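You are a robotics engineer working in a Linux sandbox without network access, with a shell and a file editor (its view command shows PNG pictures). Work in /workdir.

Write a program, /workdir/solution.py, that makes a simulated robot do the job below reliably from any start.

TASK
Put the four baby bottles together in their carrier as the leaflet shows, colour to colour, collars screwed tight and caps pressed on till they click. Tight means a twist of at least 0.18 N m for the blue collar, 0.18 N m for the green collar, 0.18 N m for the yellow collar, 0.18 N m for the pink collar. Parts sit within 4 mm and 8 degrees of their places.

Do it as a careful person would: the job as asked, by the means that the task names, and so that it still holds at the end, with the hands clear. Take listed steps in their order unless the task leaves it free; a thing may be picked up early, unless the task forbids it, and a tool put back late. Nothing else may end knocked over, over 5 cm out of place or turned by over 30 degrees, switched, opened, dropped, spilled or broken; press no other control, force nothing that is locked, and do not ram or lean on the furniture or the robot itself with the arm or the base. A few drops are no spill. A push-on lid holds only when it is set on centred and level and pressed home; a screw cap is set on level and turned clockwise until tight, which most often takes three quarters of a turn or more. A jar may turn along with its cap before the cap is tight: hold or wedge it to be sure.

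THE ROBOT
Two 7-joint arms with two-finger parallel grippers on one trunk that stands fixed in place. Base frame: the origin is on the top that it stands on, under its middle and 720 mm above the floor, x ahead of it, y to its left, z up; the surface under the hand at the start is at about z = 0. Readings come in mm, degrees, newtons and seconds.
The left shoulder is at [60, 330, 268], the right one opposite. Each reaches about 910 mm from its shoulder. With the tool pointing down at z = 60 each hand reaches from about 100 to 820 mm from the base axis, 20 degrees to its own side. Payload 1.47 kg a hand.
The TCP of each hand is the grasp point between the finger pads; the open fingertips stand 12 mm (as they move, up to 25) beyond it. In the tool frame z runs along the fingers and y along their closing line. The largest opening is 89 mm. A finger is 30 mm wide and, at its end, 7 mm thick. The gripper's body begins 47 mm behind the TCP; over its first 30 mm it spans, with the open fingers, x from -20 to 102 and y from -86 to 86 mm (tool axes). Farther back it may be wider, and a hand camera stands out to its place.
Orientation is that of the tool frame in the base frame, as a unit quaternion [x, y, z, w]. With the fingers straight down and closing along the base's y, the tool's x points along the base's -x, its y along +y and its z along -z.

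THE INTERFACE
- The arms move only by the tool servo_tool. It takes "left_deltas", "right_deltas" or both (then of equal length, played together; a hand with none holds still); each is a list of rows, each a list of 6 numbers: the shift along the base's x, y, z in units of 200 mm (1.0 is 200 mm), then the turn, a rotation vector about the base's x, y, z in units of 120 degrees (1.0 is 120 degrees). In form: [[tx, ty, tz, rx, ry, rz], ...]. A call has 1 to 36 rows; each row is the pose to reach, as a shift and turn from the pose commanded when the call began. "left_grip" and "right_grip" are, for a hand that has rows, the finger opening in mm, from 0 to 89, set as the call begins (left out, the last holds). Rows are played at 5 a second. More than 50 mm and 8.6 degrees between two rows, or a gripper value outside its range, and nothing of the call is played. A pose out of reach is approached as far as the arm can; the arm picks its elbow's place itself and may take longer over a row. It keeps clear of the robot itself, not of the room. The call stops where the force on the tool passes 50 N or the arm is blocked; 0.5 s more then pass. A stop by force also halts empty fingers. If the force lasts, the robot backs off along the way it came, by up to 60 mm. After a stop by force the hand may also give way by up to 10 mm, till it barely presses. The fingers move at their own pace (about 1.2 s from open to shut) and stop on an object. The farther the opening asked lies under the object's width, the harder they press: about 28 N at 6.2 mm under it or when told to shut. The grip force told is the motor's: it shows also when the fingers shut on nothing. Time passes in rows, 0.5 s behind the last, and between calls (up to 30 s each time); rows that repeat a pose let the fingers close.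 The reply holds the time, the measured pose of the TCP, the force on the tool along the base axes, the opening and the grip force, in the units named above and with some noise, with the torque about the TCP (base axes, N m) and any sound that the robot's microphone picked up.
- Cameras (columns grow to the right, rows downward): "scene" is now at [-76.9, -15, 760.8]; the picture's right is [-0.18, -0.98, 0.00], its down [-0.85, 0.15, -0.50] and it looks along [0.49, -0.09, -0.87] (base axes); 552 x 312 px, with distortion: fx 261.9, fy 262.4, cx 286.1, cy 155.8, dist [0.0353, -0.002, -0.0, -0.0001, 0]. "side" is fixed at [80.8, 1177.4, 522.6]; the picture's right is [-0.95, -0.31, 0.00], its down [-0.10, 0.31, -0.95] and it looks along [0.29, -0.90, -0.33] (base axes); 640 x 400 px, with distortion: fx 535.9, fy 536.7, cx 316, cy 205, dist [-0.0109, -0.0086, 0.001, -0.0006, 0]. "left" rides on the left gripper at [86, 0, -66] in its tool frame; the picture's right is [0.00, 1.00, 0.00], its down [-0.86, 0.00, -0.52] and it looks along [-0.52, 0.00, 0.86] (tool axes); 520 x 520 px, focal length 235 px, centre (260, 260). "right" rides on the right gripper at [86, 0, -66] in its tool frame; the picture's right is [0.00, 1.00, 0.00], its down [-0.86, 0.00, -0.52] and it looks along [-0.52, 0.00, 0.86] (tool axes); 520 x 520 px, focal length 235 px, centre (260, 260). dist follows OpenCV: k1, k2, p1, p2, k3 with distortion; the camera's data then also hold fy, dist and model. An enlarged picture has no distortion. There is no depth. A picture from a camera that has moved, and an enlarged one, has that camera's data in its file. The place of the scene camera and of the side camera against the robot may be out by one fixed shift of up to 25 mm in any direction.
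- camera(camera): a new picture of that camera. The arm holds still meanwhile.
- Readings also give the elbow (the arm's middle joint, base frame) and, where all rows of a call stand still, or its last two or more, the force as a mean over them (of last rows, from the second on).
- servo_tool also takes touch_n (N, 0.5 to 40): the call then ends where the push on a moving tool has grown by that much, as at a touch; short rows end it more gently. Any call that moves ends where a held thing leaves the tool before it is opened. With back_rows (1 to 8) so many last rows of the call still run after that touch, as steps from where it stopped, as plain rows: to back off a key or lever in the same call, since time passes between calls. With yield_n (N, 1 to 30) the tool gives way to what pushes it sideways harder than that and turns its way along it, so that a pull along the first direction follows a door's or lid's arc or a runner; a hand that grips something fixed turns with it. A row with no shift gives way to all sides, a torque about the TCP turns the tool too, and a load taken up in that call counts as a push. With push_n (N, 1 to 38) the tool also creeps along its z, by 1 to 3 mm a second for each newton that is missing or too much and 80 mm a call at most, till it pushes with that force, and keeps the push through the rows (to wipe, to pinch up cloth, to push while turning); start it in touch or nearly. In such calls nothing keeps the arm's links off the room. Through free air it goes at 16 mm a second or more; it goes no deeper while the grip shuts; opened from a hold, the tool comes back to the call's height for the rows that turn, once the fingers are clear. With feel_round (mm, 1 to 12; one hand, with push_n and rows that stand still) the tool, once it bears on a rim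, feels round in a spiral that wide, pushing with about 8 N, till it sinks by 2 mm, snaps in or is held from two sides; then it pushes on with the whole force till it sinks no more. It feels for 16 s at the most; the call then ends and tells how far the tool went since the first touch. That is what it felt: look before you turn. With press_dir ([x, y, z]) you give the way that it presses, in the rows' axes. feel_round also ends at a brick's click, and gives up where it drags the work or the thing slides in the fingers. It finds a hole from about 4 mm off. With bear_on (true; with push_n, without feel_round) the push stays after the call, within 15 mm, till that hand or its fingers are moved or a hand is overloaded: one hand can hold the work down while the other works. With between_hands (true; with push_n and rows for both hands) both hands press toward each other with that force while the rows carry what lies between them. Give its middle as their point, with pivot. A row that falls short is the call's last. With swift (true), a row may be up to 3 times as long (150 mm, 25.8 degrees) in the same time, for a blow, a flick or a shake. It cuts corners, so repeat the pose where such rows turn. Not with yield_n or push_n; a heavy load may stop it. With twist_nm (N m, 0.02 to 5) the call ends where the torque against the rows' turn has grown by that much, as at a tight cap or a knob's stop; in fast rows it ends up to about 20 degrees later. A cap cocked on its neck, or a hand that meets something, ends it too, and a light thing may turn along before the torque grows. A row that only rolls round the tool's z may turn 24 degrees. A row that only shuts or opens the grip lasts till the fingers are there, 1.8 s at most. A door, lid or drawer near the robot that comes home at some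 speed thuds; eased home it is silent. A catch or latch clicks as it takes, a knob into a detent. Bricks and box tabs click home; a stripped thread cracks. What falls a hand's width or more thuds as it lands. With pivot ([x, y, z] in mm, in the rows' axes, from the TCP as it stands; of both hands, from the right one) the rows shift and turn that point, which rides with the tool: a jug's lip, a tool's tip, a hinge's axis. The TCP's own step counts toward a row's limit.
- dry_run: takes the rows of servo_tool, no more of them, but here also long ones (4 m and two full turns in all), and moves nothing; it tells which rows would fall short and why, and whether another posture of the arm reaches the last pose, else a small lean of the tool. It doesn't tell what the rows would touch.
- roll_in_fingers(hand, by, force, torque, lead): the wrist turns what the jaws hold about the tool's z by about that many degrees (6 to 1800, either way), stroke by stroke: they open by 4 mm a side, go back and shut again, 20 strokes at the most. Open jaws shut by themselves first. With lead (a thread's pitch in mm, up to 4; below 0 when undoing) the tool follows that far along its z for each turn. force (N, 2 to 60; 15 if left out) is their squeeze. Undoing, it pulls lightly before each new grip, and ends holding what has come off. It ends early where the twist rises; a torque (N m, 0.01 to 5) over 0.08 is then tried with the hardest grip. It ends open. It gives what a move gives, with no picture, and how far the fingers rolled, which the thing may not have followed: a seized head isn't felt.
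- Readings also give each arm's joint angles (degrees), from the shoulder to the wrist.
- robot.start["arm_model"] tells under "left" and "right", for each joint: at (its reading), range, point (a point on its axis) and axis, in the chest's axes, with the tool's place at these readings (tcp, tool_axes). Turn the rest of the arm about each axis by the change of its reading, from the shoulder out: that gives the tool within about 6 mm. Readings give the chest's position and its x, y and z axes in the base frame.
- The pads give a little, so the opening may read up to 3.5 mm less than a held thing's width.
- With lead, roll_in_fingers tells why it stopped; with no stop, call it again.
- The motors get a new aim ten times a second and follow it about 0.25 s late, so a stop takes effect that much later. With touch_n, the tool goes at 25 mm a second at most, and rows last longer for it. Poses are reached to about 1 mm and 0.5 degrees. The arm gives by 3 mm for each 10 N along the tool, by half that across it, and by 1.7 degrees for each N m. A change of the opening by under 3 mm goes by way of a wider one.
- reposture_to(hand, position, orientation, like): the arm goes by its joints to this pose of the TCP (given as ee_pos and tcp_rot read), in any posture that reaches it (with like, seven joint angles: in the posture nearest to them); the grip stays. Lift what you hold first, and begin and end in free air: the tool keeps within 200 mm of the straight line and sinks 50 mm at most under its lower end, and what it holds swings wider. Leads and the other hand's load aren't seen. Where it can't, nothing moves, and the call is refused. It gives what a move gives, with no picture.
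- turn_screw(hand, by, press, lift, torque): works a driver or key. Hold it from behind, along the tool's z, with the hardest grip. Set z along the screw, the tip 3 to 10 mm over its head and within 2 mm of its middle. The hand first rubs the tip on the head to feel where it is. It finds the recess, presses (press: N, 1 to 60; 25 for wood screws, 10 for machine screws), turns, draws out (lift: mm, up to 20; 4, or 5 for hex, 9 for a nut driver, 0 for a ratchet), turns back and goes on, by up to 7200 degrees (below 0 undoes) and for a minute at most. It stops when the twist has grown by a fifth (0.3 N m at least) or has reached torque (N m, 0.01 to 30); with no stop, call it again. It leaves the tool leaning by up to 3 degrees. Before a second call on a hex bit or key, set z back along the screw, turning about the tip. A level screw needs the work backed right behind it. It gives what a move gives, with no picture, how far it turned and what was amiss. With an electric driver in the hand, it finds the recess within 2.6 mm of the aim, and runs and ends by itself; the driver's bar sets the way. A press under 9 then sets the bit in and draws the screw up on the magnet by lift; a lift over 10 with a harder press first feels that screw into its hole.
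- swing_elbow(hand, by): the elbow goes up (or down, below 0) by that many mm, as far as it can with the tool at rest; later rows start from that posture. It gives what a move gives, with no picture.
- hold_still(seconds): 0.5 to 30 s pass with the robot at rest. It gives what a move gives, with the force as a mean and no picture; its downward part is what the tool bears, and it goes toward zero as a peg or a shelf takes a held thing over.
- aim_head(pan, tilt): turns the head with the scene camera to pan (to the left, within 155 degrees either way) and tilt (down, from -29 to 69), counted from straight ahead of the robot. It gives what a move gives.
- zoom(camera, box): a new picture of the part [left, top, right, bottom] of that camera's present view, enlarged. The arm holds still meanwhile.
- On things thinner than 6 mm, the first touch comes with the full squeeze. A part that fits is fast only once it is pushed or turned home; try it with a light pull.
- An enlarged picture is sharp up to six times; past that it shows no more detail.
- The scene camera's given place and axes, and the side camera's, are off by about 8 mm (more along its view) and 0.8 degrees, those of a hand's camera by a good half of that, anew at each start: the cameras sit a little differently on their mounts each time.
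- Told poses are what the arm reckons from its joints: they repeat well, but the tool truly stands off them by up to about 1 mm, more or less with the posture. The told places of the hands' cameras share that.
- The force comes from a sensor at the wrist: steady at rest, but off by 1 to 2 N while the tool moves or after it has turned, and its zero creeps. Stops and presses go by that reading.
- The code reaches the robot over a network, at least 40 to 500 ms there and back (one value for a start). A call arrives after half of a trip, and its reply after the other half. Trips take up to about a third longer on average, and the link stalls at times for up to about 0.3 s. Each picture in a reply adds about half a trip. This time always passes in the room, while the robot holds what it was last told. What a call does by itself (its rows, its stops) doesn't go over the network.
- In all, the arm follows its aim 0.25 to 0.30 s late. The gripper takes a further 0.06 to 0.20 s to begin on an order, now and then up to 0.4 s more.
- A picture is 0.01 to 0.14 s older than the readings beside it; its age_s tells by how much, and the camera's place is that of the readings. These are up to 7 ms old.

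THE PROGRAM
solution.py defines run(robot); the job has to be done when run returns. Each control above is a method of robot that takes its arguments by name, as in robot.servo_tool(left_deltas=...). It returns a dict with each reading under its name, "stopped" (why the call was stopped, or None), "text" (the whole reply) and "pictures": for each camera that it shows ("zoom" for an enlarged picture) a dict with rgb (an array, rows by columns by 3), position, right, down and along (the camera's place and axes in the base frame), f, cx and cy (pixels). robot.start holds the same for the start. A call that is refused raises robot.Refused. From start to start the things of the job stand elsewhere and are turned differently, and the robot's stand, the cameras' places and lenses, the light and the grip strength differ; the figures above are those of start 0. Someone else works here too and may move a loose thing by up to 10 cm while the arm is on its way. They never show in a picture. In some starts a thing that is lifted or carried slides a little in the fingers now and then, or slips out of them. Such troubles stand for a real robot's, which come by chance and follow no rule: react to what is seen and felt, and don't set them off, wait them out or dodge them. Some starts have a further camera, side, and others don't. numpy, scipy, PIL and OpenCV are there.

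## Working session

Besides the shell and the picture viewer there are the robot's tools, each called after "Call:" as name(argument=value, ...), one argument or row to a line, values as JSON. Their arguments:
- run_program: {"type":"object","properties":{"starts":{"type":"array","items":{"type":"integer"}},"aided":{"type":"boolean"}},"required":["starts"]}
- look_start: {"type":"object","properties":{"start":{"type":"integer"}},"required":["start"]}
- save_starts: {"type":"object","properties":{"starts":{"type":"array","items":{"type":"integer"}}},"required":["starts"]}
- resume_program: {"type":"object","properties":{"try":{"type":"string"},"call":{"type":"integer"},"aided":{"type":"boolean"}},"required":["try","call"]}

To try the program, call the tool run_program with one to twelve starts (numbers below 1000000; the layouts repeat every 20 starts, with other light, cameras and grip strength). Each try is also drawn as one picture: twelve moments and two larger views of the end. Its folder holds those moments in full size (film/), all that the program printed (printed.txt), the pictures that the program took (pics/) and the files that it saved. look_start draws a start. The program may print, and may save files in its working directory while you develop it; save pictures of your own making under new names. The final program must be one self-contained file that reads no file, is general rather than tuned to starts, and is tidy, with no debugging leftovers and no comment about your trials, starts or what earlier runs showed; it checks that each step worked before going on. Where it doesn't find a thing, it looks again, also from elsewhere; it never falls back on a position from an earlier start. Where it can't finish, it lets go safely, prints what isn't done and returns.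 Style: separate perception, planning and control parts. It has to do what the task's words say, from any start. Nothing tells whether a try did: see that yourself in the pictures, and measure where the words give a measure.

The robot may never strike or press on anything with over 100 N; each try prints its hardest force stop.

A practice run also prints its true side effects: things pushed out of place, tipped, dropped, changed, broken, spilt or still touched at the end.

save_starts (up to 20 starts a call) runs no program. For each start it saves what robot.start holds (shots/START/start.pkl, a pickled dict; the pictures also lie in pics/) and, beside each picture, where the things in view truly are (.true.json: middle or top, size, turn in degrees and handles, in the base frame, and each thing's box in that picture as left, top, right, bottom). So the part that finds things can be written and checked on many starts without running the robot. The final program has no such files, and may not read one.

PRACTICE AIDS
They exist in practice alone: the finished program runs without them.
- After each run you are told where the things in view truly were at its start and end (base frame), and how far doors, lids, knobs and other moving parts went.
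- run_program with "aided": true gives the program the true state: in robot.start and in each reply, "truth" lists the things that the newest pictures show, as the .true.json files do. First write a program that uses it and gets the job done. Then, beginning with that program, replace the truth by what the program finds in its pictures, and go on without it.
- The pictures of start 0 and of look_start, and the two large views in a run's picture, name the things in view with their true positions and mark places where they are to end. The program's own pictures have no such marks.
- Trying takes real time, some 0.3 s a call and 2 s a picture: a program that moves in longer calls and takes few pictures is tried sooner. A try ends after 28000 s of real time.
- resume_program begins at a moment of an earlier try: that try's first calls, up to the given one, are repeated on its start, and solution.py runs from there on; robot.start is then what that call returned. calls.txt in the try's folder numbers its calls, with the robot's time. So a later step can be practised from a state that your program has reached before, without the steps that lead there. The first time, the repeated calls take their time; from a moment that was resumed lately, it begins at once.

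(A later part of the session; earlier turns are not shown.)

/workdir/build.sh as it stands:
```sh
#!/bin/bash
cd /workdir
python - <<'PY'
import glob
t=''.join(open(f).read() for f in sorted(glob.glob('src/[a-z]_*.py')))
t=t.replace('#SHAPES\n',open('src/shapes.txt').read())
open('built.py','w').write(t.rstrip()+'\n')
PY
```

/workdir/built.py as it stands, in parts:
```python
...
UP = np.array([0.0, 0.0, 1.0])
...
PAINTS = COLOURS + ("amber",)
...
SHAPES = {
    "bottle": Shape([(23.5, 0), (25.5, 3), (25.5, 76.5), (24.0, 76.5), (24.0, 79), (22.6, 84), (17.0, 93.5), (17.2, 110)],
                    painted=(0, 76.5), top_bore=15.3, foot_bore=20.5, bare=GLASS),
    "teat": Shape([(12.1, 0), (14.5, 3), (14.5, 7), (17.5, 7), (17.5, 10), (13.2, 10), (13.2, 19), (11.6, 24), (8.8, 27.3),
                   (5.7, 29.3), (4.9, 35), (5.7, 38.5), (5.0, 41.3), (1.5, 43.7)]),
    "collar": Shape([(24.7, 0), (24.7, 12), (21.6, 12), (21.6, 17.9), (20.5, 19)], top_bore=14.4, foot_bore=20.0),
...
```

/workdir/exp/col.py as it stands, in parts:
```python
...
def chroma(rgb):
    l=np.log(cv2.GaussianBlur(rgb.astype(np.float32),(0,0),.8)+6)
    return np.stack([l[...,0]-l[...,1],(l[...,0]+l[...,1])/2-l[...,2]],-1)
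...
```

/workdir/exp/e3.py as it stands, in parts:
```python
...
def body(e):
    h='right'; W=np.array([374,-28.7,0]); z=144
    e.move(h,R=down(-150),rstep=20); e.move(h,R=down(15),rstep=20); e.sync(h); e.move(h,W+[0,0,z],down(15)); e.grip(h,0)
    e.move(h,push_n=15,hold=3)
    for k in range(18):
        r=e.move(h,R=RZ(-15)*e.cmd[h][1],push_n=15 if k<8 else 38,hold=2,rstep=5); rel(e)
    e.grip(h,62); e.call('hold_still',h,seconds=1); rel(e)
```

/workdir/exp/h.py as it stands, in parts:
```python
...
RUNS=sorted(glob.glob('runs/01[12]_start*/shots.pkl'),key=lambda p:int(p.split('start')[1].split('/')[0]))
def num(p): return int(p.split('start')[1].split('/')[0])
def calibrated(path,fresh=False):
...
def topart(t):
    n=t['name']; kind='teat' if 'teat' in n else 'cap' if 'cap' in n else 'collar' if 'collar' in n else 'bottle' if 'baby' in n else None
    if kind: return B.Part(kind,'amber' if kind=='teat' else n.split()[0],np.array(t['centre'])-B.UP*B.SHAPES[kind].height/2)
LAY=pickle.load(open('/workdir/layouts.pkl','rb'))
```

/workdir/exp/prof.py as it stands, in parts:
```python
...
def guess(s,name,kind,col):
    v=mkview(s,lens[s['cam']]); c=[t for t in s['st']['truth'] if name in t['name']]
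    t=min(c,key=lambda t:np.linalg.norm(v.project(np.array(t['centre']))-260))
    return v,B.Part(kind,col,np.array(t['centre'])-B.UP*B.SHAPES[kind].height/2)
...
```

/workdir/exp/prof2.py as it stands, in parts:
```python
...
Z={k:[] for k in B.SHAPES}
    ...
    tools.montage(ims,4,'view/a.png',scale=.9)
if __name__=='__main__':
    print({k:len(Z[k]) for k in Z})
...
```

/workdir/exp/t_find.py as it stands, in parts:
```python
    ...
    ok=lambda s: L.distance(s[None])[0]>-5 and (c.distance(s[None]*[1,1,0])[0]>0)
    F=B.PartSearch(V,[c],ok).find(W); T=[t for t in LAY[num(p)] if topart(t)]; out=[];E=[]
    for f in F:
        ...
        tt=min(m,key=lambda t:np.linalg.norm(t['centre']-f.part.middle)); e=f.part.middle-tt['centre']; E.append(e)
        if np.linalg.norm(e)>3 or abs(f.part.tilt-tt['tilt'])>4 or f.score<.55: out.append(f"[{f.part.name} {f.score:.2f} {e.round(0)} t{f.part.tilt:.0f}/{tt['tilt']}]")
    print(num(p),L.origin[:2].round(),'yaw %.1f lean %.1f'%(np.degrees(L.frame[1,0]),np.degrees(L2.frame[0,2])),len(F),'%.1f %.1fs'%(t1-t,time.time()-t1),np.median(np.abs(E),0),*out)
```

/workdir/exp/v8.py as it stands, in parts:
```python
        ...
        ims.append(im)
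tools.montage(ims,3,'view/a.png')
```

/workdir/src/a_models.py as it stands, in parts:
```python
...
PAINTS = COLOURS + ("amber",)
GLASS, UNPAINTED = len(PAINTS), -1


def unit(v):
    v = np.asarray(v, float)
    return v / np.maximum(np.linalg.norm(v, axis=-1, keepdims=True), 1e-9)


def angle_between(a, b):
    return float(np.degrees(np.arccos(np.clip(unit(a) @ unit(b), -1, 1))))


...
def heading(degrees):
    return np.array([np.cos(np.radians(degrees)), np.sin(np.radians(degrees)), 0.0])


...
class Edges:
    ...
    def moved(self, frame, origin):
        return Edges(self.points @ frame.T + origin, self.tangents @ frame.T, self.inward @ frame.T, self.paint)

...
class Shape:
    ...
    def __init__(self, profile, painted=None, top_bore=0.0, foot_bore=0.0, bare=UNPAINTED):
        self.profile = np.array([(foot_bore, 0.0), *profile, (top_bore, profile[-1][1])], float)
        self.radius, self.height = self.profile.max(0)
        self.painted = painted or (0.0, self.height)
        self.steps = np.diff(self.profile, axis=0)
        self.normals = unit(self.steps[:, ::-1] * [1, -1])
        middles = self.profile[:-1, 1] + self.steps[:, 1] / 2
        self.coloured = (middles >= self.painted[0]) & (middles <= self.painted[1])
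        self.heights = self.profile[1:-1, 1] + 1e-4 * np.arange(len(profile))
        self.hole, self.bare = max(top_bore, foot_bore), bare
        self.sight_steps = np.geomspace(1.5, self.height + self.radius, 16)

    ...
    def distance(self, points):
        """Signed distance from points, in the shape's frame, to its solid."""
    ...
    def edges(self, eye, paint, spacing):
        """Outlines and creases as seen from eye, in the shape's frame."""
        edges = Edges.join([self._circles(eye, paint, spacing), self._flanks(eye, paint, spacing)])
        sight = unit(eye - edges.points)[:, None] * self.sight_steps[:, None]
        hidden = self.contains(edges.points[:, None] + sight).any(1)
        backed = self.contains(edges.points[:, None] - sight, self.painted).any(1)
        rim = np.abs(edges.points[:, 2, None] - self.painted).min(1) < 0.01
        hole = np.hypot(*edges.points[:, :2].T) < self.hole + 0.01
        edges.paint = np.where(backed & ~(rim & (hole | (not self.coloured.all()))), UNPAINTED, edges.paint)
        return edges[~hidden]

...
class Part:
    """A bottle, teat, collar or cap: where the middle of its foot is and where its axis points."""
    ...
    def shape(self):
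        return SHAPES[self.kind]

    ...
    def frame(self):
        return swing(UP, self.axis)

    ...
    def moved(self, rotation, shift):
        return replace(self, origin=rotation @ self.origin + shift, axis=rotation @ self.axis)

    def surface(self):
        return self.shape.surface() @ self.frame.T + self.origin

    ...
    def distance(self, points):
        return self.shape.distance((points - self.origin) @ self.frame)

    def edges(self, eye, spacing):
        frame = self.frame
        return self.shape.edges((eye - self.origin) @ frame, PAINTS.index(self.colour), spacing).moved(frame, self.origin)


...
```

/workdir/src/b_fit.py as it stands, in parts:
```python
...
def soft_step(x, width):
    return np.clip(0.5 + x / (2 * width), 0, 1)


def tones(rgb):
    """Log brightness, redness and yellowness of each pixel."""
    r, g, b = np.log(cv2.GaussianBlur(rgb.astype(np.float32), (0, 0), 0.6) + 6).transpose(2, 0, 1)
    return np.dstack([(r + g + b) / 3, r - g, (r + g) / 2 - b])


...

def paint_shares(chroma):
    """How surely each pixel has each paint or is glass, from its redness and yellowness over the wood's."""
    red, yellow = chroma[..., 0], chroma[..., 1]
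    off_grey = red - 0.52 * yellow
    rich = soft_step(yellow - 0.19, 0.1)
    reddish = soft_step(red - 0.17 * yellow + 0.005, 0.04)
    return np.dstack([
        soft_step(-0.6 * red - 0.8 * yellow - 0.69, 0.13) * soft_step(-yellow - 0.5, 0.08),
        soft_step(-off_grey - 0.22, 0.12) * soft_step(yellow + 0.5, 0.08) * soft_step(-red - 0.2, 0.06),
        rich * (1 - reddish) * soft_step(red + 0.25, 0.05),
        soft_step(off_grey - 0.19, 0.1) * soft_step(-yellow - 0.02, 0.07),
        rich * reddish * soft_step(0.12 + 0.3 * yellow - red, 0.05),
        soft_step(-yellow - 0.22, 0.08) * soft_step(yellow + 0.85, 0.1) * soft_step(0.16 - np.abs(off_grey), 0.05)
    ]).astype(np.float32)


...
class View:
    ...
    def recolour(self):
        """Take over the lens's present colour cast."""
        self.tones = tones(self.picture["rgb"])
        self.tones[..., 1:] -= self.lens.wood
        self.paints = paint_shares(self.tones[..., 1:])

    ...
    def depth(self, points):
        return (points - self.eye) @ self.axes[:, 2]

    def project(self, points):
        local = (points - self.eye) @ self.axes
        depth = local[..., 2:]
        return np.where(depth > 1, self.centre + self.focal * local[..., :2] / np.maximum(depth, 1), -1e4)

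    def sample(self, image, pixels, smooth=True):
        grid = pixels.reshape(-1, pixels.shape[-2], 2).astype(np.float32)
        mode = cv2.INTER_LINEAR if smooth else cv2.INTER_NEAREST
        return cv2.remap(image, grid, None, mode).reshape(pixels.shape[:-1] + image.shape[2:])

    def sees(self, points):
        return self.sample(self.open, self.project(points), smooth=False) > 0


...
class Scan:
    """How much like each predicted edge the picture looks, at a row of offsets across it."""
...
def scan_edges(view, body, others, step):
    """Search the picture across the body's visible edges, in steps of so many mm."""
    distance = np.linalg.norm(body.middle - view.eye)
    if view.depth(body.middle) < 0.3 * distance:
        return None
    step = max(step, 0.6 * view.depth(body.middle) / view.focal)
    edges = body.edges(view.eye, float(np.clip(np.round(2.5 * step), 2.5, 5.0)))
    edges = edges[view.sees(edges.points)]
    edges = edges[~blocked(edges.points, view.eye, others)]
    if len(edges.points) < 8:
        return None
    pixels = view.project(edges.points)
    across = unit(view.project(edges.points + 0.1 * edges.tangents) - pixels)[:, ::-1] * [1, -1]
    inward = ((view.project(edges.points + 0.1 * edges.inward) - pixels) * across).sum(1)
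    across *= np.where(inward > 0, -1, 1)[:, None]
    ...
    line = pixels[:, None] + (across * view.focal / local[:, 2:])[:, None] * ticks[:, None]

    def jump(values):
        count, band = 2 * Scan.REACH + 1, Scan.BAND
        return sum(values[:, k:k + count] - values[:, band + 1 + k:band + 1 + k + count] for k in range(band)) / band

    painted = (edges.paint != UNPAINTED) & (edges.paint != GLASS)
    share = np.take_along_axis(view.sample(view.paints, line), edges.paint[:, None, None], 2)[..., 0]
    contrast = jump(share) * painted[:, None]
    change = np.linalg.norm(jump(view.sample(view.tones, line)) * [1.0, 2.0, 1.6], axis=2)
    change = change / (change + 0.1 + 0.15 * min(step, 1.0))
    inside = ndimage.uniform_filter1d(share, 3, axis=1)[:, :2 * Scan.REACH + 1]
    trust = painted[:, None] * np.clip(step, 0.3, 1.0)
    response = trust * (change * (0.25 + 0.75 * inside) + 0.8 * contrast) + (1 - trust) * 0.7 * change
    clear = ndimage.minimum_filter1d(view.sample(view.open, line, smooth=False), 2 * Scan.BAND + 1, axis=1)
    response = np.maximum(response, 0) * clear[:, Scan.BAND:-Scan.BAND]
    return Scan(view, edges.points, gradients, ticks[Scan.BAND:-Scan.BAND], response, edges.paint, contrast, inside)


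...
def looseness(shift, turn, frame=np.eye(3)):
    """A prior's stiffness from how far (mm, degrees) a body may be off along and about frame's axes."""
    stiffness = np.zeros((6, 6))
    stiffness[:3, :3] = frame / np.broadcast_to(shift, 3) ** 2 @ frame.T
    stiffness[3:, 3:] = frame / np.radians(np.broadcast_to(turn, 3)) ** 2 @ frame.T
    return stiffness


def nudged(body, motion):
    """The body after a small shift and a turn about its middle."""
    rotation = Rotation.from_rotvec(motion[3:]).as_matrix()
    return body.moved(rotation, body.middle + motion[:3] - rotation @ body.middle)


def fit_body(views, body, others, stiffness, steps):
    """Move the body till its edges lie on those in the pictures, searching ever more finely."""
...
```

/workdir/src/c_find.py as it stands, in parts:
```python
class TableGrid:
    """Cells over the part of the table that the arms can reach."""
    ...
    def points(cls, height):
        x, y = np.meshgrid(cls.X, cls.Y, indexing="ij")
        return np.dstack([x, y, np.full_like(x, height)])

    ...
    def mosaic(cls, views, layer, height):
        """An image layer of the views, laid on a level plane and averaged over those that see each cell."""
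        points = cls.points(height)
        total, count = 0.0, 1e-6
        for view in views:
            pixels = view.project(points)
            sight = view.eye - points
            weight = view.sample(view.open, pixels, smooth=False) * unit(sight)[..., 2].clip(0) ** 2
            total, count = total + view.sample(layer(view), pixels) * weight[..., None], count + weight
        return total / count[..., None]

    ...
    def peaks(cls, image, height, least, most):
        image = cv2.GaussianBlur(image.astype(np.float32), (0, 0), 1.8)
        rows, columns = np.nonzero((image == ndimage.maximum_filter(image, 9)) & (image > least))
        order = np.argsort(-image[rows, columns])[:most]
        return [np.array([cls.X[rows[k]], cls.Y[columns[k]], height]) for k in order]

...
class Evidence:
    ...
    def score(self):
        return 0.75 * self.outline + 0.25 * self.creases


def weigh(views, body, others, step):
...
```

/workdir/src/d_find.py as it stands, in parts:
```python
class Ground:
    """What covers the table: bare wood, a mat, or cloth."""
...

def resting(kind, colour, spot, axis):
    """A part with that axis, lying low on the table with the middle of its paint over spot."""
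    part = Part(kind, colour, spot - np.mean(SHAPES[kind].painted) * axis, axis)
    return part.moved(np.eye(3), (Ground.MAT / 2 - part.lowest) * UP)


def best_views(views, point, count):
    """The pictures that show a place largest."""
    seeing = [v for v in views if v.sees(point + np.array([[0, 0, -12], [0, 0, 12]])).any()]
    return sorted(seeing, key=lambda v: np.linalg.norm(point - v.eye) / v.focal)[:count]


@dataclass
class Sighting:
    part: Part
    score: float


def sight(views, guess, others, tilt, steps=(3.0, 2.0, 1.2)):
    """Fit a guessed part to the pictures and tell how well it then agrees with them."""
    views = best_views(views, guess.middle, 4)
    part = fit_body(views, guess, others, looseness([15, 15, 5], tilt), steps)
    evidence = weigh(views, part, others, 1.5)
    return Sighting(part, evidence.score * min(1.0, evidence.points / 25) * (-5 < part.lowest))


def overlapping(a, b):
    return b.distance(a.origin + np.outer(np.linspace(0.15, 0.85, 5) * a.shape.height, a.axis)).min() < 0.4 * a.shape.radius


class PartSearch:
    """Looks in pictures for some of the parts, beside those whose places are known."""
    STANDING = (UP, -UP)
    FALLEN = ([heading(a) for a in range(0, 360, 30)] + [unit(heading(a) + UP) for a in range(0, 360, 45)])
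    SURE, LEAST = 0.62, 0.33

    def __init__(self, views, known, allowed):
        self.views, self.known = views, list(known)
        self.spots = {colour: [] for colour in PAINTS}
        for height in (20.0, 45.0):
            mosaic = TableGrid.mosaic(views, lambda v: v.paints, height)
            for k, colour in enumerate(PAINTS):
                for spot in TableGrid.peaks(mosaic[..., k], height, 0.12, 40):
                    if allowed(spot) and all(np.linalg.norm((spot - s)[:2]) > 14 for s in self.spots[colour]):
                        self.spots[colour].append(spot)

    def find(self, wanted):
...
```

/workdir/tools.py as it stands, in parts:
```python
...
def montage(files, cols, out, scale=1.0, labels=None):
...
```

```bash
cd /workdir && python - <<'E'
t=open('src/c_find.py').read()
t=t.replace("0.75 * self.outline + 0.25 * self.creases","0.85 * self.outline + 0.15 * self.creases")
open('src/c_find.py','w').write(t)
t=open('src/d_find.py').read()
a=t.index('def resting(')
t=t[:a]+'''def best_views(views, point, count):
    """The pictures that show a place largest."""
    seeing = [v for v in views if v.sees(point + np.array([[0, 0, -12], [0, 0, 12]])).any()]
    return sorted(seeing, key=lambda v: np.linalg.norm(point - v.eye) / v.focal)[:count]


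@dataclass
class Sighting:
    part: Part
    score: float


def sight(views, guess, others, stiffness, steps=(3.0, 2.0, 1.2)):
    """Fit a guessed part to the pictures and tell how well it then agrees with them."""
    views = best_views(views, guess.middle, 4)
    part = fit_body(views, guess, others, stiffness, steps)
    evidence = weigh(views, part, others, 1.5)
    sunk, afloat = max(-3 - part.lowest, 0), max(part.lowest - 12, 0)
    return Sighting(part, evidence.score * min(1.0, evidence.points / 25) - 0.02 * sunk - min(0.01 * afloat, 0.1))


def overlapping(a, b):
    core = a.origin + np.outer(np.linspace(0.15, 0.85, 5) * a.shape.height, a.axis)
    return b.distance(core).min() < 0.4 * a.shape.radius


class PartSearch:
    """Looks in pictures for some of the parts, beside the things whose places are known."""
    STANDING = [UP, -UP]
    FALLEN = STANDING + [heading(a) for a in range(0, 360, 30)] + [unit(heading(a) + UP) for a in range(0, 360, 45)]
    SURE, LEAST = 0.6, 0.33

    def __init__(self, views, ground, known, allowed):
        self.views, self.ground, self.known = views, ground, list(known)
        self.spots = {colour: [] for colour in PAINTS}
        for height in (20.0, 45.0):
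            mosaic = TableGrid.mosaic(views, lambda v: v.paints, height)
            for k, colour in enumerate(PAINTS):
                for spot in TableGrid.peaks(mosaic[..., k], height, 0.12, 40):
                    if allowed(spot) and all(np.linalg.norm((spot - s)[:2]) > 14 for s in self.spots[colour]):
                        self.spots[colour].append(spot)

    def find(self, wanted):
        """Sightings of the wanted parts, which are given as (kind, colour)."""
        sightings = self._try(set(wanted), self.STANDING, looseness([15, 15, 0.7], 1.0), self.known, 10)
        sure = [s.part for s in self._choose(sightings, wanted) if s.score > self.SURE]
        missing = {w for w in wanted if wanted.count(w) > sum((p.kind, p.colour) == w for p in sure)}
        sightings += self._try(missing, self.FALLEN, looseness([15, 15, 3], 12.0), self.known + sure, 4)
        parts = [s.part for s in self._choose(sightings, wanted)]
        return [sight(self.views, p, self.known + [o for o in parts if o is not p], looseness(2.0, 3.0), (1.2, 0.8))
                for p in parts]

    def _resting(self, kind, colour, spot, axis):
        """A part with that axis on the table, with the middle of its paint over spot."""
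        part = Part(kind, colour, spot - np.mean(SHAPES[kind].painted) * axis, axis)
        return part.moved(np.eye(3), (min(self.ground.height(spot), Ground.MAT) - part.lowest) * UP)

    def _try(self, sorts, axes, stiffness, others, most):
        parts = [o for o in others if isinstance(o, Part)]
        sightings = []
        for kind, colour in sorts:
            spots = [s for s in self.spots[colour] if all(p.distance(s[None])[0] > 8 for p in parts)]
            for spot in spots[:most]:
                rough = [sight(self.views, self._resting(kind, colour, spot, axis), others, stiffness, (3.5,))
                         for axis in axes]
                sightings += [sight(self.views, first.part, others, stiffness)
                              for first in sorted(rough, key=lambda s: -s.score)[:4] if first.score > 0.15]
        return sightings

    def _choose(self, sightings, wanted):
        open_sorts, chosen = list(wanted), []
        taken = [k for k in self.known if isinstance(k, Part)]
        for sighting in sorted(sightings, key=lambda s: -s.score):
            part = sighting.part
            if (sighting.score > self.LEAST and (part.kind, part.colour) in open_sorts
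                    and not any(overlapping(part, other) for other in taken)):
                open_sorts.remove((part.kind, part.colour))
                taken.append(part)
                chosen.append(sighting)
        return chosen
'''
open('src/d_find.py','w').write(t)
t=open('exp/t_find.py').read().replace("PartSearch(V,","PartSearch(V,g,").replace("*out)","*out,flush=True)").replace("f.score<.55","f.score<.5")
open('exp/t_find.py','w').write(t)
E
./build.sh; (timeout 500 python exp/t_find.py 0 1 2 3 4 5 7 8 > /tmp/o1 &  timeout 500 python exp/t_find.py 9 10 11 12 14 15 17 > /tmp/o2; wait); cat /tmp/o1 /tmp/o2
```

```text
0 [545. -30.] yaw 0.0 lean 0.3 16 0.1 8.1s [0.4  0.37 1.11] [yellow cap 0.77 [-0. -1. -6.] t3/0] [yellow collar 0.73 [-1. -2. -4.] t1/0] [teat 0.45 [ 1.  3. -4.] t43/0]
1 [552. 169.] yaw -0.1 lean 2.1 16 0.1 10.8s [0.65 0.79 1.46] [yellow collar 0.77 [-0. -1. -4.] t2/0] [blue collar 0.74 [ 2. -1. -3.] t1/0] [teat 0.69 [ 1.  2. -5.] t2/0] [yellow bottle 0.69 [ 2.  4. -4.] t3/0] [teat 0.64 [ 1.  2. -6.] t2/0] [blue bottle 0.55 [-32.   1.  -3.] t91/90] [pink collar 0.45 [-57. 268.  -7.] t1/0]
2 [505.  27.] yaw -0.9 lean 0.8 16 0.1 9.5s [0.48 0.45 1.47] [blue cap 0.81 [ 0. -0.  1.] t5/0] [yellow collar 0.73 [-1. -1. -8.] t3/0] [teat 0.69 [-1. -8.  1.] t33/0] [teat 0.59 [ 4. -5. -9.] t47/0] [pink collar 0.56 [-0.  0.  2.] t8/0] [green collar 0.53 [-2. -3. -7.] t3/12] [blue bottle 0.44 [ 1.  1. -0.] t0/0]
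3 [548.  71.] yaw 0.9 lean 0.6 16 0.1 12.1s [1.64 0.92 2.21] [blue cap 0.80 [ 1. -0. -3.] t5/0] [green cap 0.82 [ 2.  1. -3.] t1/0] [yellow cap 0.84 [2. 1. 0.] t6/11] [pink collar 0.67 [ 3.  1. -2.] t1/0] [teat 0.64 [ 3.  1. -8.] t9/0] [blue collar 0.60 [ 2.  1. -3.] t2/0] [blue bottle 0.48 [ 2. -0.  4.] t7/0] [yellow bottle 0.45 [ 2.  3. -4.] t3/0] [teat 0.38 [-3. -4.  1.] t1/0]
4 [456.  55.] yaw -0.3 lean 1.9 16 0.1 11.4s [0.67 0.76 1.51] [blue cap 0.82 [   2. -285.    4.] t5/0] [blue bottle 0.69 [ 1.  0. -3.] t87/90] [yellow collar 0.71 [-2. -1. -6.] t2/0] [teat 0.55 [-1.  1. -4.] t2/0] [teat 0.53 [-0.  1. -2.] t7/0] [blue collar 0.50 [ -3. 284.  10.] t9/0] [teat 0.50 [ 1. -1. -1.] t16/0] [teat 0.45 [ 0.  3. -5.] t28/0]
5 [550. -37.] yaw -1.9 lean 0.6 16 0.1 9.1s [0.57 0.62 1.31] [blue cap 0.82 [-129.    6.   -7.] t3/0] [yellow collar 0.72 [-0. -2. -9.] t2/0] [green collar 0.61 [0. 1. 2.] t27/12] [teat 0.57 [ 5. -7.  1.] t31/0] [blue collar 0.45 [130.  -6.   2.] t179/0] [yellow bottle 0.44 [ -189. -1000.    -7.] t38/0] [pink bottle 0.39 [  119. -1023.    -0.] t1/0]
7 [548.  52.] yaw -0.6 lean 1.0 16 0.1 8.2s [0.52 1.19 1.6 ] (pink cap 0.87 t9) [yellow collar 0.74 [ 0.  2. -8.] t2/0] [teat 0.66 [-4. -3. -1.] t2/0] [green collar 0.62 [ 1.  1. -4.] t1/0] [teat 0.60 [-4. -1. -2.] t2/0] [yellow bottle 0.57 [-2. -4. -2.] t91/90]
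8 [450.   9.] yaw -1.5 lean 1.9 16 0.1 13.6s [0.44 0.58 1.17] [yellow cap 0.85 [-1. -0. -7.] t1/0] [teat 0.54 [ 0.  2. -6.] t9/0] [teat 0.49 [ 0. -1. -2.] t1/0] [green bottle 0.49 [ 1. -1.  1.] t1/0] [teat 0.41 [  0. -11.  -3.] t47/0] [teat 0.38 [ 1.  2. -7.] t45/0] [blue bottle 0.39 [ 1.  0. -1.] t0/0]
9 [545.  70.] yaw 0.0 lean 0.9 16 0.1 10.2s [0.55 0.59 1.83] [green cap 0.81 [ 1. -1. -3.] t1/0] [yellow cap 0.82 [-0.  1. -6.] t2/0] [blue cap 0.72 [-1. -3. -3.] t4/0] (pink cap 0.86 t9) [yellow collar 0.70 [-1. -2. -7.] t3/0] [blue bottle 0.69 [-33.   5.  -2.] t92/90] [teat 0.62 [-1.  2. -3.] t12/0] [teat 0.58 [-1. -0. -2.] t6/0] [teat 0.49 [-0.  0. -1.] t1/0]
10 [545. -25.] yaw 0.7 lean 0.9 16 0.1 13.7s [0.39 0.75 1.23] [yellow cap 0.85 [ 0. -2. -4.] t3/0] [teat 0.66 [-1.  2.  3.] t39/85] [teat 0.48 [-1. -0. -2.] t6/0] [pink bottle 0.49 [0. 1. 2.] t0/0] [blue bottle 0.48 [ 0. -3.  3.] t7/0] [yellow bottle 0.44 [ 2.  2. -1.] t2/0]
11 [554.  36.] yaw -0.9 lean 0.6 16 0.1 10.5s [0.62 0.43 2.08] [blue cap 0.79 [ 2.  0. -2.] t6/0] [yellow cap 0.82 [ 0.  0. -0.] t6/12] [blue collar 0.66 [ 2. -2. -2.] t4/0] [yellow collar 0.63 [ 5.  9. 12.] t58/0] [teat 0.67 [ 1.  0. -4.] t3/0] [teat 0.43 [ -3.   1. -10.] t20/0] [teat 0.44 [ 3.  4. -3.] t47/0] [yellow bottle 0.35 [-114. -413.   -6.] t49/0]
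12 [497.  37.] yaw -0.0 lean 0.9 16 0.1 9.4s [0.45 0.32 1.69] [blue cap 0.82 [ 0. -0. -3.] t4/0] [yellow collar 0.74 [-1. -3. -5.] t0/0] [green collar 0.56 [ 1. -2. -3.] t1/0] [teat 0.59 [-0.  1. -4.] t4/0] [teat 0.57 [-0. -3. -4.] t15/0] [blue bottle 0.51 [ 1. -0.  1.] t4/0] [green bottle 0.43 [ 0. -1.  2.] t0/0]
14 [ 548. -150.] yaw 0.2 lean 0.4 16 0.1 7.3s [0.89 1.13 1.53] [blue cap 0.80 [ 1. -0.  0.] t5/0] [blue collar 0.83 [ 1. -0.  3.] t2/0] [green bottle 0.67 [1. 2. 2.] t1/0] [teat 0.62 [ 3.  8. -7.] t22/0] [green collar 0.60 [ 1. -3. -4.] t1/0] [blue bottle 0.52 [4. 1. 2.] t5/0] [teat 0.50 [ 1.  0. -6.] t1/0] [pink bottle 0.38 [  147. -1017.    -7.] t42/0]
15 [546.  18.] yaw -2.9 lean 0.1 16 0.1 12.3s [0.77 0.46 1.15] [blue cap 0.81 [ 3.  0. -3.] t4/0] [yellow collar 0.76 [ 1. -3. -4.] t1/0] [teat 0.54 [  3.   5. -10.] t15/0] [teat 0.60 [-8. -8.  4.] t37/0] [yellow bottle 0.41 [ 1.  1. -0.] t2/0]
17 [504.  93.] yaw -0.2 lean 1.0 16 0.1 11.4s [0.4  0.3  0.92] [yellow collar 0.79 [-2. -2. -6.] t2/0] [blue bottle 0.54 [0. 2. 2.] t8/0] [green bottle 0.44 [ 0. -0.  1.] t0/0]
```

```bash
cd /workdir && cat > exp/v10.py <<'E'
from h import *
def crops(n,name,k=0,count=7):
    S,V,lens,c=calibrated([p for p in RUNS if num(p)==n][0]); V=[v for v in V if v.focal<240]
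    T=[topart(t) for t in LAY[n] if topart(t)]; p=[t for t in T if t.name==name][k]; ims=[]
    for v in B.best_views(V,p.middle,count):
        u=v.project(p.middle); r=v.focal*(p.size+25)/v.depth(p.middle); M=np.array([[r/70,0,u[0]-r],[0,r/70,u[1]-r]])
        w=lambda im: cv2.warpAffine(im,M,(140,140),flags=cv2.INTER_CUBIC|cv2.WARP_INVERSE_MAP)
        sh=np.dstack([v.paints[...,B.PAINTS.index(p.colour)],v.paints[...,5]*.7,1-v.open*1.]).astype(np.float32)
        ims.append(np.hstack([w(v.rgb),np.clip(w(sh)*255,0,255).astype(np.uint8)]))
    return ims+[np.zeros((140,280,3),np.uint8)]*(count-len(ims))
if __name__=='__main__':
    ims=[]
    for a in [(5,'yellow bottle'),(5,'pink bottle'),(5,'blue collar'),(5,'yellow collar'),(1,'blue bottle'),(11,'yellow bottle'),(8,'teat',1),(0,'yellow cap'),(1,'pink collar')]: ims+=crops(*a)
    tools.montage(ims,7,'view/a.png')
E
python exp/v10.py
```

```text
(no output)
```

View /workdir/view/a.png

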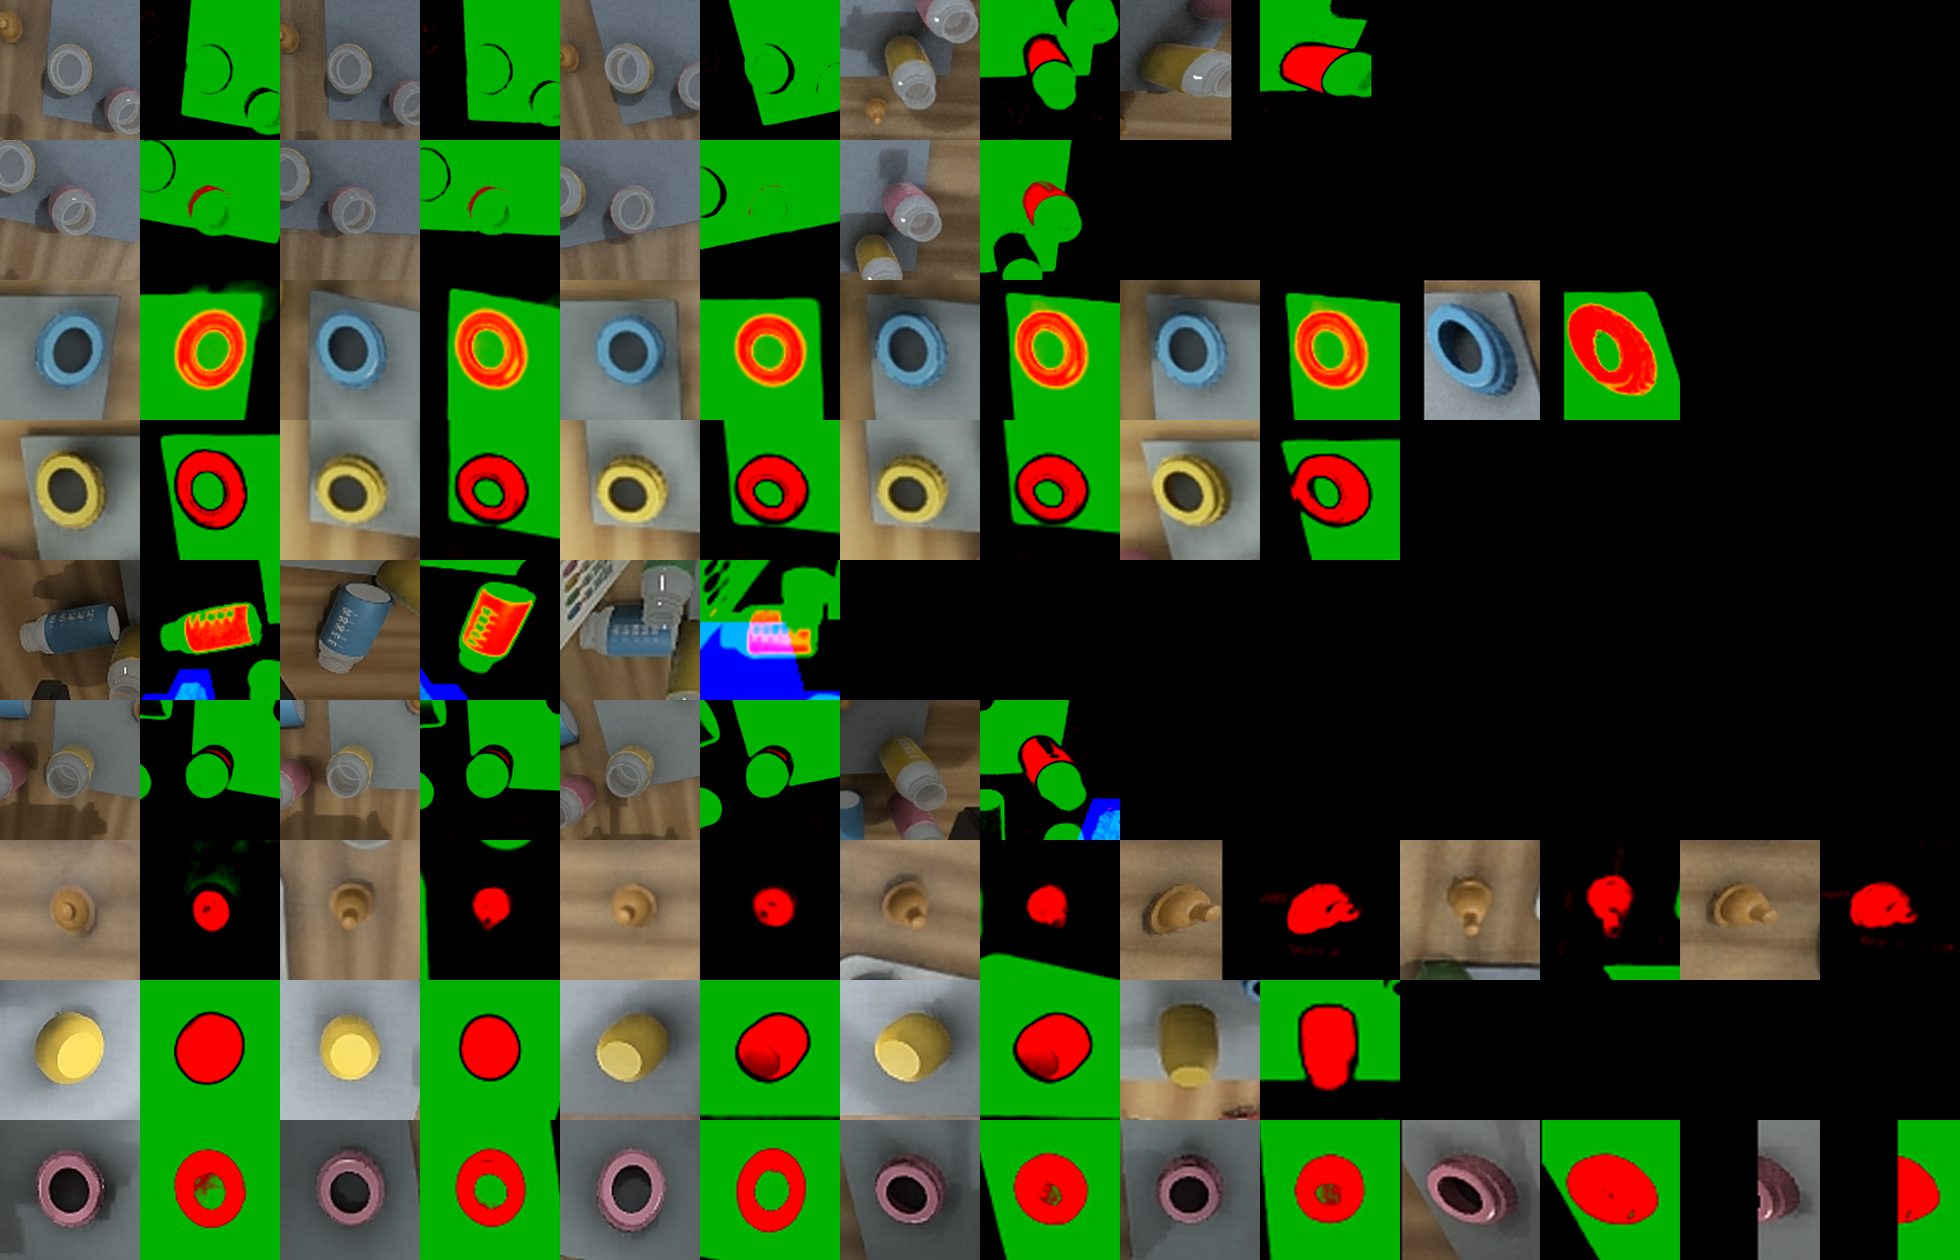

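```bash
cd /workdir && python - <<'E'
t=open('src/a_models.py').read()
t=t.replace("GLASS, UNPAINTED = len(PAINTS), -1\n","GLASS, HOLE, UNPAINTED = len(PAINTS), len(PAINTS) + 1, -1\n")
a=t.index("        rim = np.abs(edges.points"); b=t.index("        return edges[~hidden]")
t=t[:a]+'''        if self.coloured.all():
            hole = np.abs(np.hypot(*edges.points[:, :2].T) - self.hole) < 0.01
            edges.paint = np.select([hole, backed], [HOLE, UNPAINTED], edges.paint)
        else:
            rim = np.abs(edges.points[:, 2, None] - self.painted).min(1) < 0.01
            end_on = abs(unit(eye - self.height / 2 * UP)[2]) > 0.97
            edges.paint = np.where((backed & ~rim) | (end_on & (edges.paint == paint)), UNPAINTED, edges.paint)
'''+t[b:]
t=t.replace("self.hole, self.bare = max(top_bore, foot_bore), bare","self.bare = bare")
t=t.replace("hole = np.abs(np.hypot(*edges.points[:, :2].T) - self.hole) < 0.01","hole = np.abs(np.hypot(*edges.points[:, :2].T)[:, None] - self.profile[[0, -1], 0]).min(1) < 0.01")
open('src/a_models.py','w').write(t)

t=open('src/b_fit.py').read()
t=t.replace('''def paint_shares(chroma):
    """How surely each pixel has each paint or is glass, from its redness and yellowness over the wood's."""
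    red, yellow = chroma[..., 0], chroma[..., 1]''','''def paint_shares(tone):
    """How surely each pixel has each paint or is glass, from its hue against the wood's; last, its lightness."""
    light, red, yellow = tone.transpose(2, 0, 1)''')
t=t.replace("soft_step(0.16 - np.abs(off_grey), 0.05)\n    ])","soft_step(0.16 - np.abs(off_grey), 0.05),\n        light / 0.6])")
t=t.replace("paint_shares(self.tones[..., 1:])","paint_shares(self.tones)")
t=t.replace("    step = max(step, 0.6 * view.depth(body.middle) / view.focal)\n","    reliance = np.clip(step, 0.3, 1.0)\n    step = max(step, 0.6 * view.depth(body.middle) / view.focal)\n")
t=t.replace("contrast = jump(share) * painted[:, None]","contrast = np.clip(jump(share), -1, 1) * painted[:, None]")
t=t.replace("[:, :2 * Scan.REACH + 1]\n    trust = painted[:, None] * np.clip(step, 0.3, 1.0)","[:, :2 * Scan.REACH + 1].clip(0, 1)\n    trust = painted[:, None] * reliance")
open('src/b_fit.py','w').write(t)

t=open('src/c_find.py').read()
t=t.replace('''            sight = view.eye - points
            weight = view.sample(view.open, pixels, smooth=False) * unit(sight)[..., 2].clip(0) ** 2
''','''            steepness = unit(view.eye - points)[..., 2]
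            weight = view.sample(view.open, pixels, smooth=False) * np.clip(steepness, 0, 0.8) ** 3
''')
open('src/c_find.py','w').write(t)

t=open('src/d_find.py').read()
t=t.replace('''    """The pictures that show a place largest."""
    seeing = [v for v in views if v.sees(point + np.array([[0, 0, -12], [0, 0, 12]])).any()]
    return sorted(seeing, key=lambda v: np.linalg.norm(point - v.eye) / v.focal)[:count]
''','''    """Pictures that show a place large and from different sides."""
    seeing = [v for v in views if v.sees(point + np.array([[0, 0, -12], [0, 0, 12]])).any()]
    chosen = []

    def worth(view):
        novelty = min([angle_between(view.eye - point, v.eye - point) for v in chosen] + [30])
        return (novelty + 5) * view.focal / np.linalg.norm(point - view.eye)

    while seeing and len(chosen) < count:
        chosen.append(max(seeing, key=worth))
        seeing.remove(chosen[-1])
    return chosen
''')
t=t.replace('''    return Sighting(part, evidence.score * min(1.0, evidence.points / 25) - 0.02 * sunk - min(0.01 * afloat, 0.1))
''','''    doubt = 0.02 * sunk + min(0.01 * afloat, 0.1) + np.interp(part.tilt, *UNUSUAL)
    return Sighting(part, evidence.score * min(1.0, evidence.points / 25) - doubt)
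''').replace('''def sight(views''','''UNUSUAL = ((0, 12, 25, 65, 80, 110, 125, 160, 175), (0, 0.02, 0.14, 0.14, 0.06, 0.06, 0.14, 0.14, 0.06))


def sight(views''')
t=t.replace("looseness(2.0, 3.0), (1.2, 0.8))","looseness(2.0, 3.0), (1.2, 0.3))").replace("SURE, LEAST = 0.6, 0.33","SURE, LEAST = 0.55, 0.28")
t=t.replace('''                sightings += [sight(self.views, first.part, others, stiffness)
                              for first in sorted(rough, key=lambda s: -s.score)[:4] if first.score > 0.15]
''','''                likely = [s.part for s in sorted(rough, key=lambda s: -s.score)[:3] if s.score > 0.08]
                fine = [sight(self.views, part, others, stiffness) for part in likely]
                sightings += fine + [sight(self.views, s.part.reversed(), others, stiffness)
                                     for s in fine if abs(s.part.tilt - 90) < 20]
''')
a=t.index("    def _choose(")
t=t[:a]+'''    def _choose(self, sightings, wanted):
        """The set of sightings that explains the pictures best with no two parts in one place."""
        def best(pool, kinds):
            if not pool:
                return []
            first, rest = pool[0], pool[1:]
            options = [best(rest, kinds)]
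            if first.part.kind in kinds:
                apart = [s for s in rest if not overlapping(s.part, first.part)]
                at = kinds.index(first.part.kind)
                options.append([first] + best(apart, kinds[:at] + kinds[at + 1:]))
            return max(options, key=lambda option: sum(s.score - self.LEAST for s in option))

        chosen = []
        for colour in PAINTS:
            pool, taken = [], [k for k in self.known if isinstance(k, Part)] + [s.part for s in chosen]
            for sighting in sorted(sightings, key=lambda s: -s.score):
                part = sighting.part
                rivals = taken + [s.part for s in pool if s.part.kind == part.kind]
                if part.colour == colour and sighting.score > self.LEAST and not any(overlapping(part, r) for r in rivals):
                    pool.append(sighting)
            chosen += best(pool[:9], [kind for kind, paint in wanted if paint == colour])
        return chosen
'''
open('src/d_find.py','w').write(t)
t=open('src/a_models.py').read()
t=t.replace('''    def surface(self):
        return self.shape.surface() @''','''    def reversed(self):
        """The part end for end, with its paint in the same place."""
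        return replace(self, origin=self.at(sum(self.shape.painted)), axis=-self.axis)

    def surface(self):
        return self.shape.surface() @''')
open('src/a_models.py','w').write(t)
t=open('exp/t_find.py').read().replace("np.linalg.norm(e)>3 or abs(f.part.tilt-tt['tilt'])>4 or f.score<.5","np.linalg.norm(e)>5 or abs(f.part.tilt-tt['tilt'])>7 or f.score<.45").replace("'yaw %.1f lean %.1f'%(np.degrees(L.frame[1,0]),np.degrees(L2.frame[0,2])),","")
open('exp/t_find.py','w').write(t)
E
cat > exp/tf.sh <<'E'
cd /workdir; ./build.sh; (timeout 500 python exp/t_find.py 0 1 2 3 4 5 7 8 > /tmp/o1 2>&1 &  timeout 500 python exp/t_find.py 9 10 11 12 14 15 17 > /tmp/o2 2>&1; wait); cat /tmp/o1 /tmp/o2
E
bash exp/tf.sh
```

```text
0 [545. -30.] 16 0.2 7.7s [0.4  0.48 1.02] [yellow cap 0.72 [-0. -1. -5.] t3/0]
1 [552. 169.] 16 0.1 9.3s [0.39 0.56 1.11] [yellow bottle 0.66 [ 2.  4. -4.] t2/0] [teat 0.63 [ 0.  2. -5.] t2/0] [teat 0.60 [ 1.  2. -6.] t1/0]
2 [505.  27.] 16 0.2 6.1s [0.35 0.47 1.23] [yellow collar 0.65 [-1. -1. -5.] t0/0]
3 [548.  71.] 16 0.1 10.5s [1.05 0.77 1.29] [yellow bottle 0.45 [ 1.  3. -4.] t2/0] [teat 0.54 [ 1.  2. -4.] t11/0] [teat 0.41 [ 1. -1. -2.] t5/0]
4 [456.  55.] 16 0.1 9.0s [0.45 0.43 1.46] [yellow collar 0.72 [-1. -1. -5.] t2/0] [teat 0.57 [ 2.  5. -7.] t2/0] [teat 0.52 [-0.  0. -2.] t7/0]
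5 [550. -37.] 16 0.1 7.4s [0.47 0.37 0.56] [yellow collar 0.80 [ 0. -2. -6.] t1/0] [pink bottle 0.36 [  117. -1026.    -0.] t1/0]
7 [548.  52.] 16 0.1 9.6s [0.72 1.16 1.19] [yellow collar 0.67 [ 0.  2. -5.] t1/0] (pink cap 0.85 t9) [teat 0.60 [-4. -2. -2.] t1/0]
8 [450.   9.] 16 0.2 9.3s [0.54 0.39 0.71] [yellow cap 0.71 [-1. -0. -6.] t1/0] [teat 0.54 [-0.  1. -6.] t3/0] [teat 0.41 [-0.  0. -5.] t2/0] [teat 0.39 [-1. -0. -6.] t6/0]
9 [545.  70.] 16 0.1 11.6s [0.5 0.2 1.4] [yellow cap 0.73 [-0.  0. -5.] t1/0] (pink cap 0.84 t9)
10 [545. -25.] 16 0.1 10.8s [0.28 0.38 0.66] [teat 0.47 [-13.   7.   2.] t48/85]
11 [554.  36.] 16 0.1 9.4s [0.37 0.45 1.55] [yellow bottle 0.63 [-3. -2.  9.] t4/0] [teat 0.42 [-2. -0. -8.] t1/0] [teat 0.39 [ 0.  1. -6.] t2/0]
12 [497.  37.] 16 0.1 9.2s [0.46 0.47 1.06] [teat 0.54 [ 0. -2. -1.] t10/0]
14 [ 548. -150.] 16 0.1 6.7s [0.77 0.47 1.19] [teat 0.55 [ 2.  0. -3.] t13/0]
15 [546.  18.] 16 0.1 11.1s [0.38 0.38 0.84] [teat 0.53 [-0.  1. -6.] t2/0]
17 [504.  93.] 16 0.1 11.8s [0.32 0.34 0.74] [blue bottle 0.53 [0. 2. 2.] t7/0] [yellow collar 0.75 [-1. -1. -5.] t1/0]
```

```bash
cd /workdir && cat > exp/v11.py <<'E'
from prof2 import *
rng=np.random.default_rng(0)
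for k in Z:
    E=[]
    for v,p in Z[k]:
        d=np.linalg.norm(v.eye-p.middle)
        if v.focal<400: continue
        g=B.nudged(p,np.r_[rng.normal(0,1.5,2),-3,np.radians(rng.normal(0,2,3))])
        q=B.fit_body([v],g,v.others,B.looseness(5,4),(1.2,.7,.4,.3,.2)); e=B.weigh([v],q,v.others,.6)
        E.append(np.r_[q.middle-p.middle,q.tilt,(np.linalg.norm(v.eye-q.middle)/d-1)*100,e.outline,e.creases])
    E=np.array(E); print(k,len(E),'med',np.median(E,0),'mad',np.median(abs(E-np.median(E,0)),0),'\n    min',E.min(0),'max',E.max(0))
E
python exp/v11.py
```

```text
bottle 32 med [-0.27  0.2   0.33  0.39 -0.13  0.71  0.48] mad [0.77 0.5  0.85 0.26 0.3  0.11 0.04] 
    min [-1.53 -1.37 -5.41  0.04 -0.86  0.    0.34] max [3.05 1.4  3.21 4.46 1.64 0.88 0.63]
teat 31 med [ 0.53  0.51 -0.7   0.57  0.19  0.53  0.53] mad [0.72 0.43 1.76 0.26 0.52 0.23 0.05] 
    min [-2.22 -2.44 -7.06  0.07 -0.82  0.01  0.32] max [1.88 2.85 2.93 7.32 1.89 0.92 0.73]
collar 36 med [ 0.09  0.14 -0.03  0.43 -0.    0.96  0.34] mad [0.23 0.32 0.54 0.14 0.14 0.01 0.04] 
    min [-1.28 -1.37 -4.4   0.02 -0.28  0.74  0.18] max [1.9  1.63 1.35 1.39 1.04 0.97 0.43]
cap 30 med [ 0.33  0.17 -0.64  0.34  0.13  0.95  0.68] mad [0.45 0.32 0.66 0.09 0.17 0.01 0.07] 
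    min [-1.08 -1.05 -6.71  0.07 -0.25  0.88  0.55] max [1.68 2.32 0.95 0.78 1.48 0.97 0.96]
```

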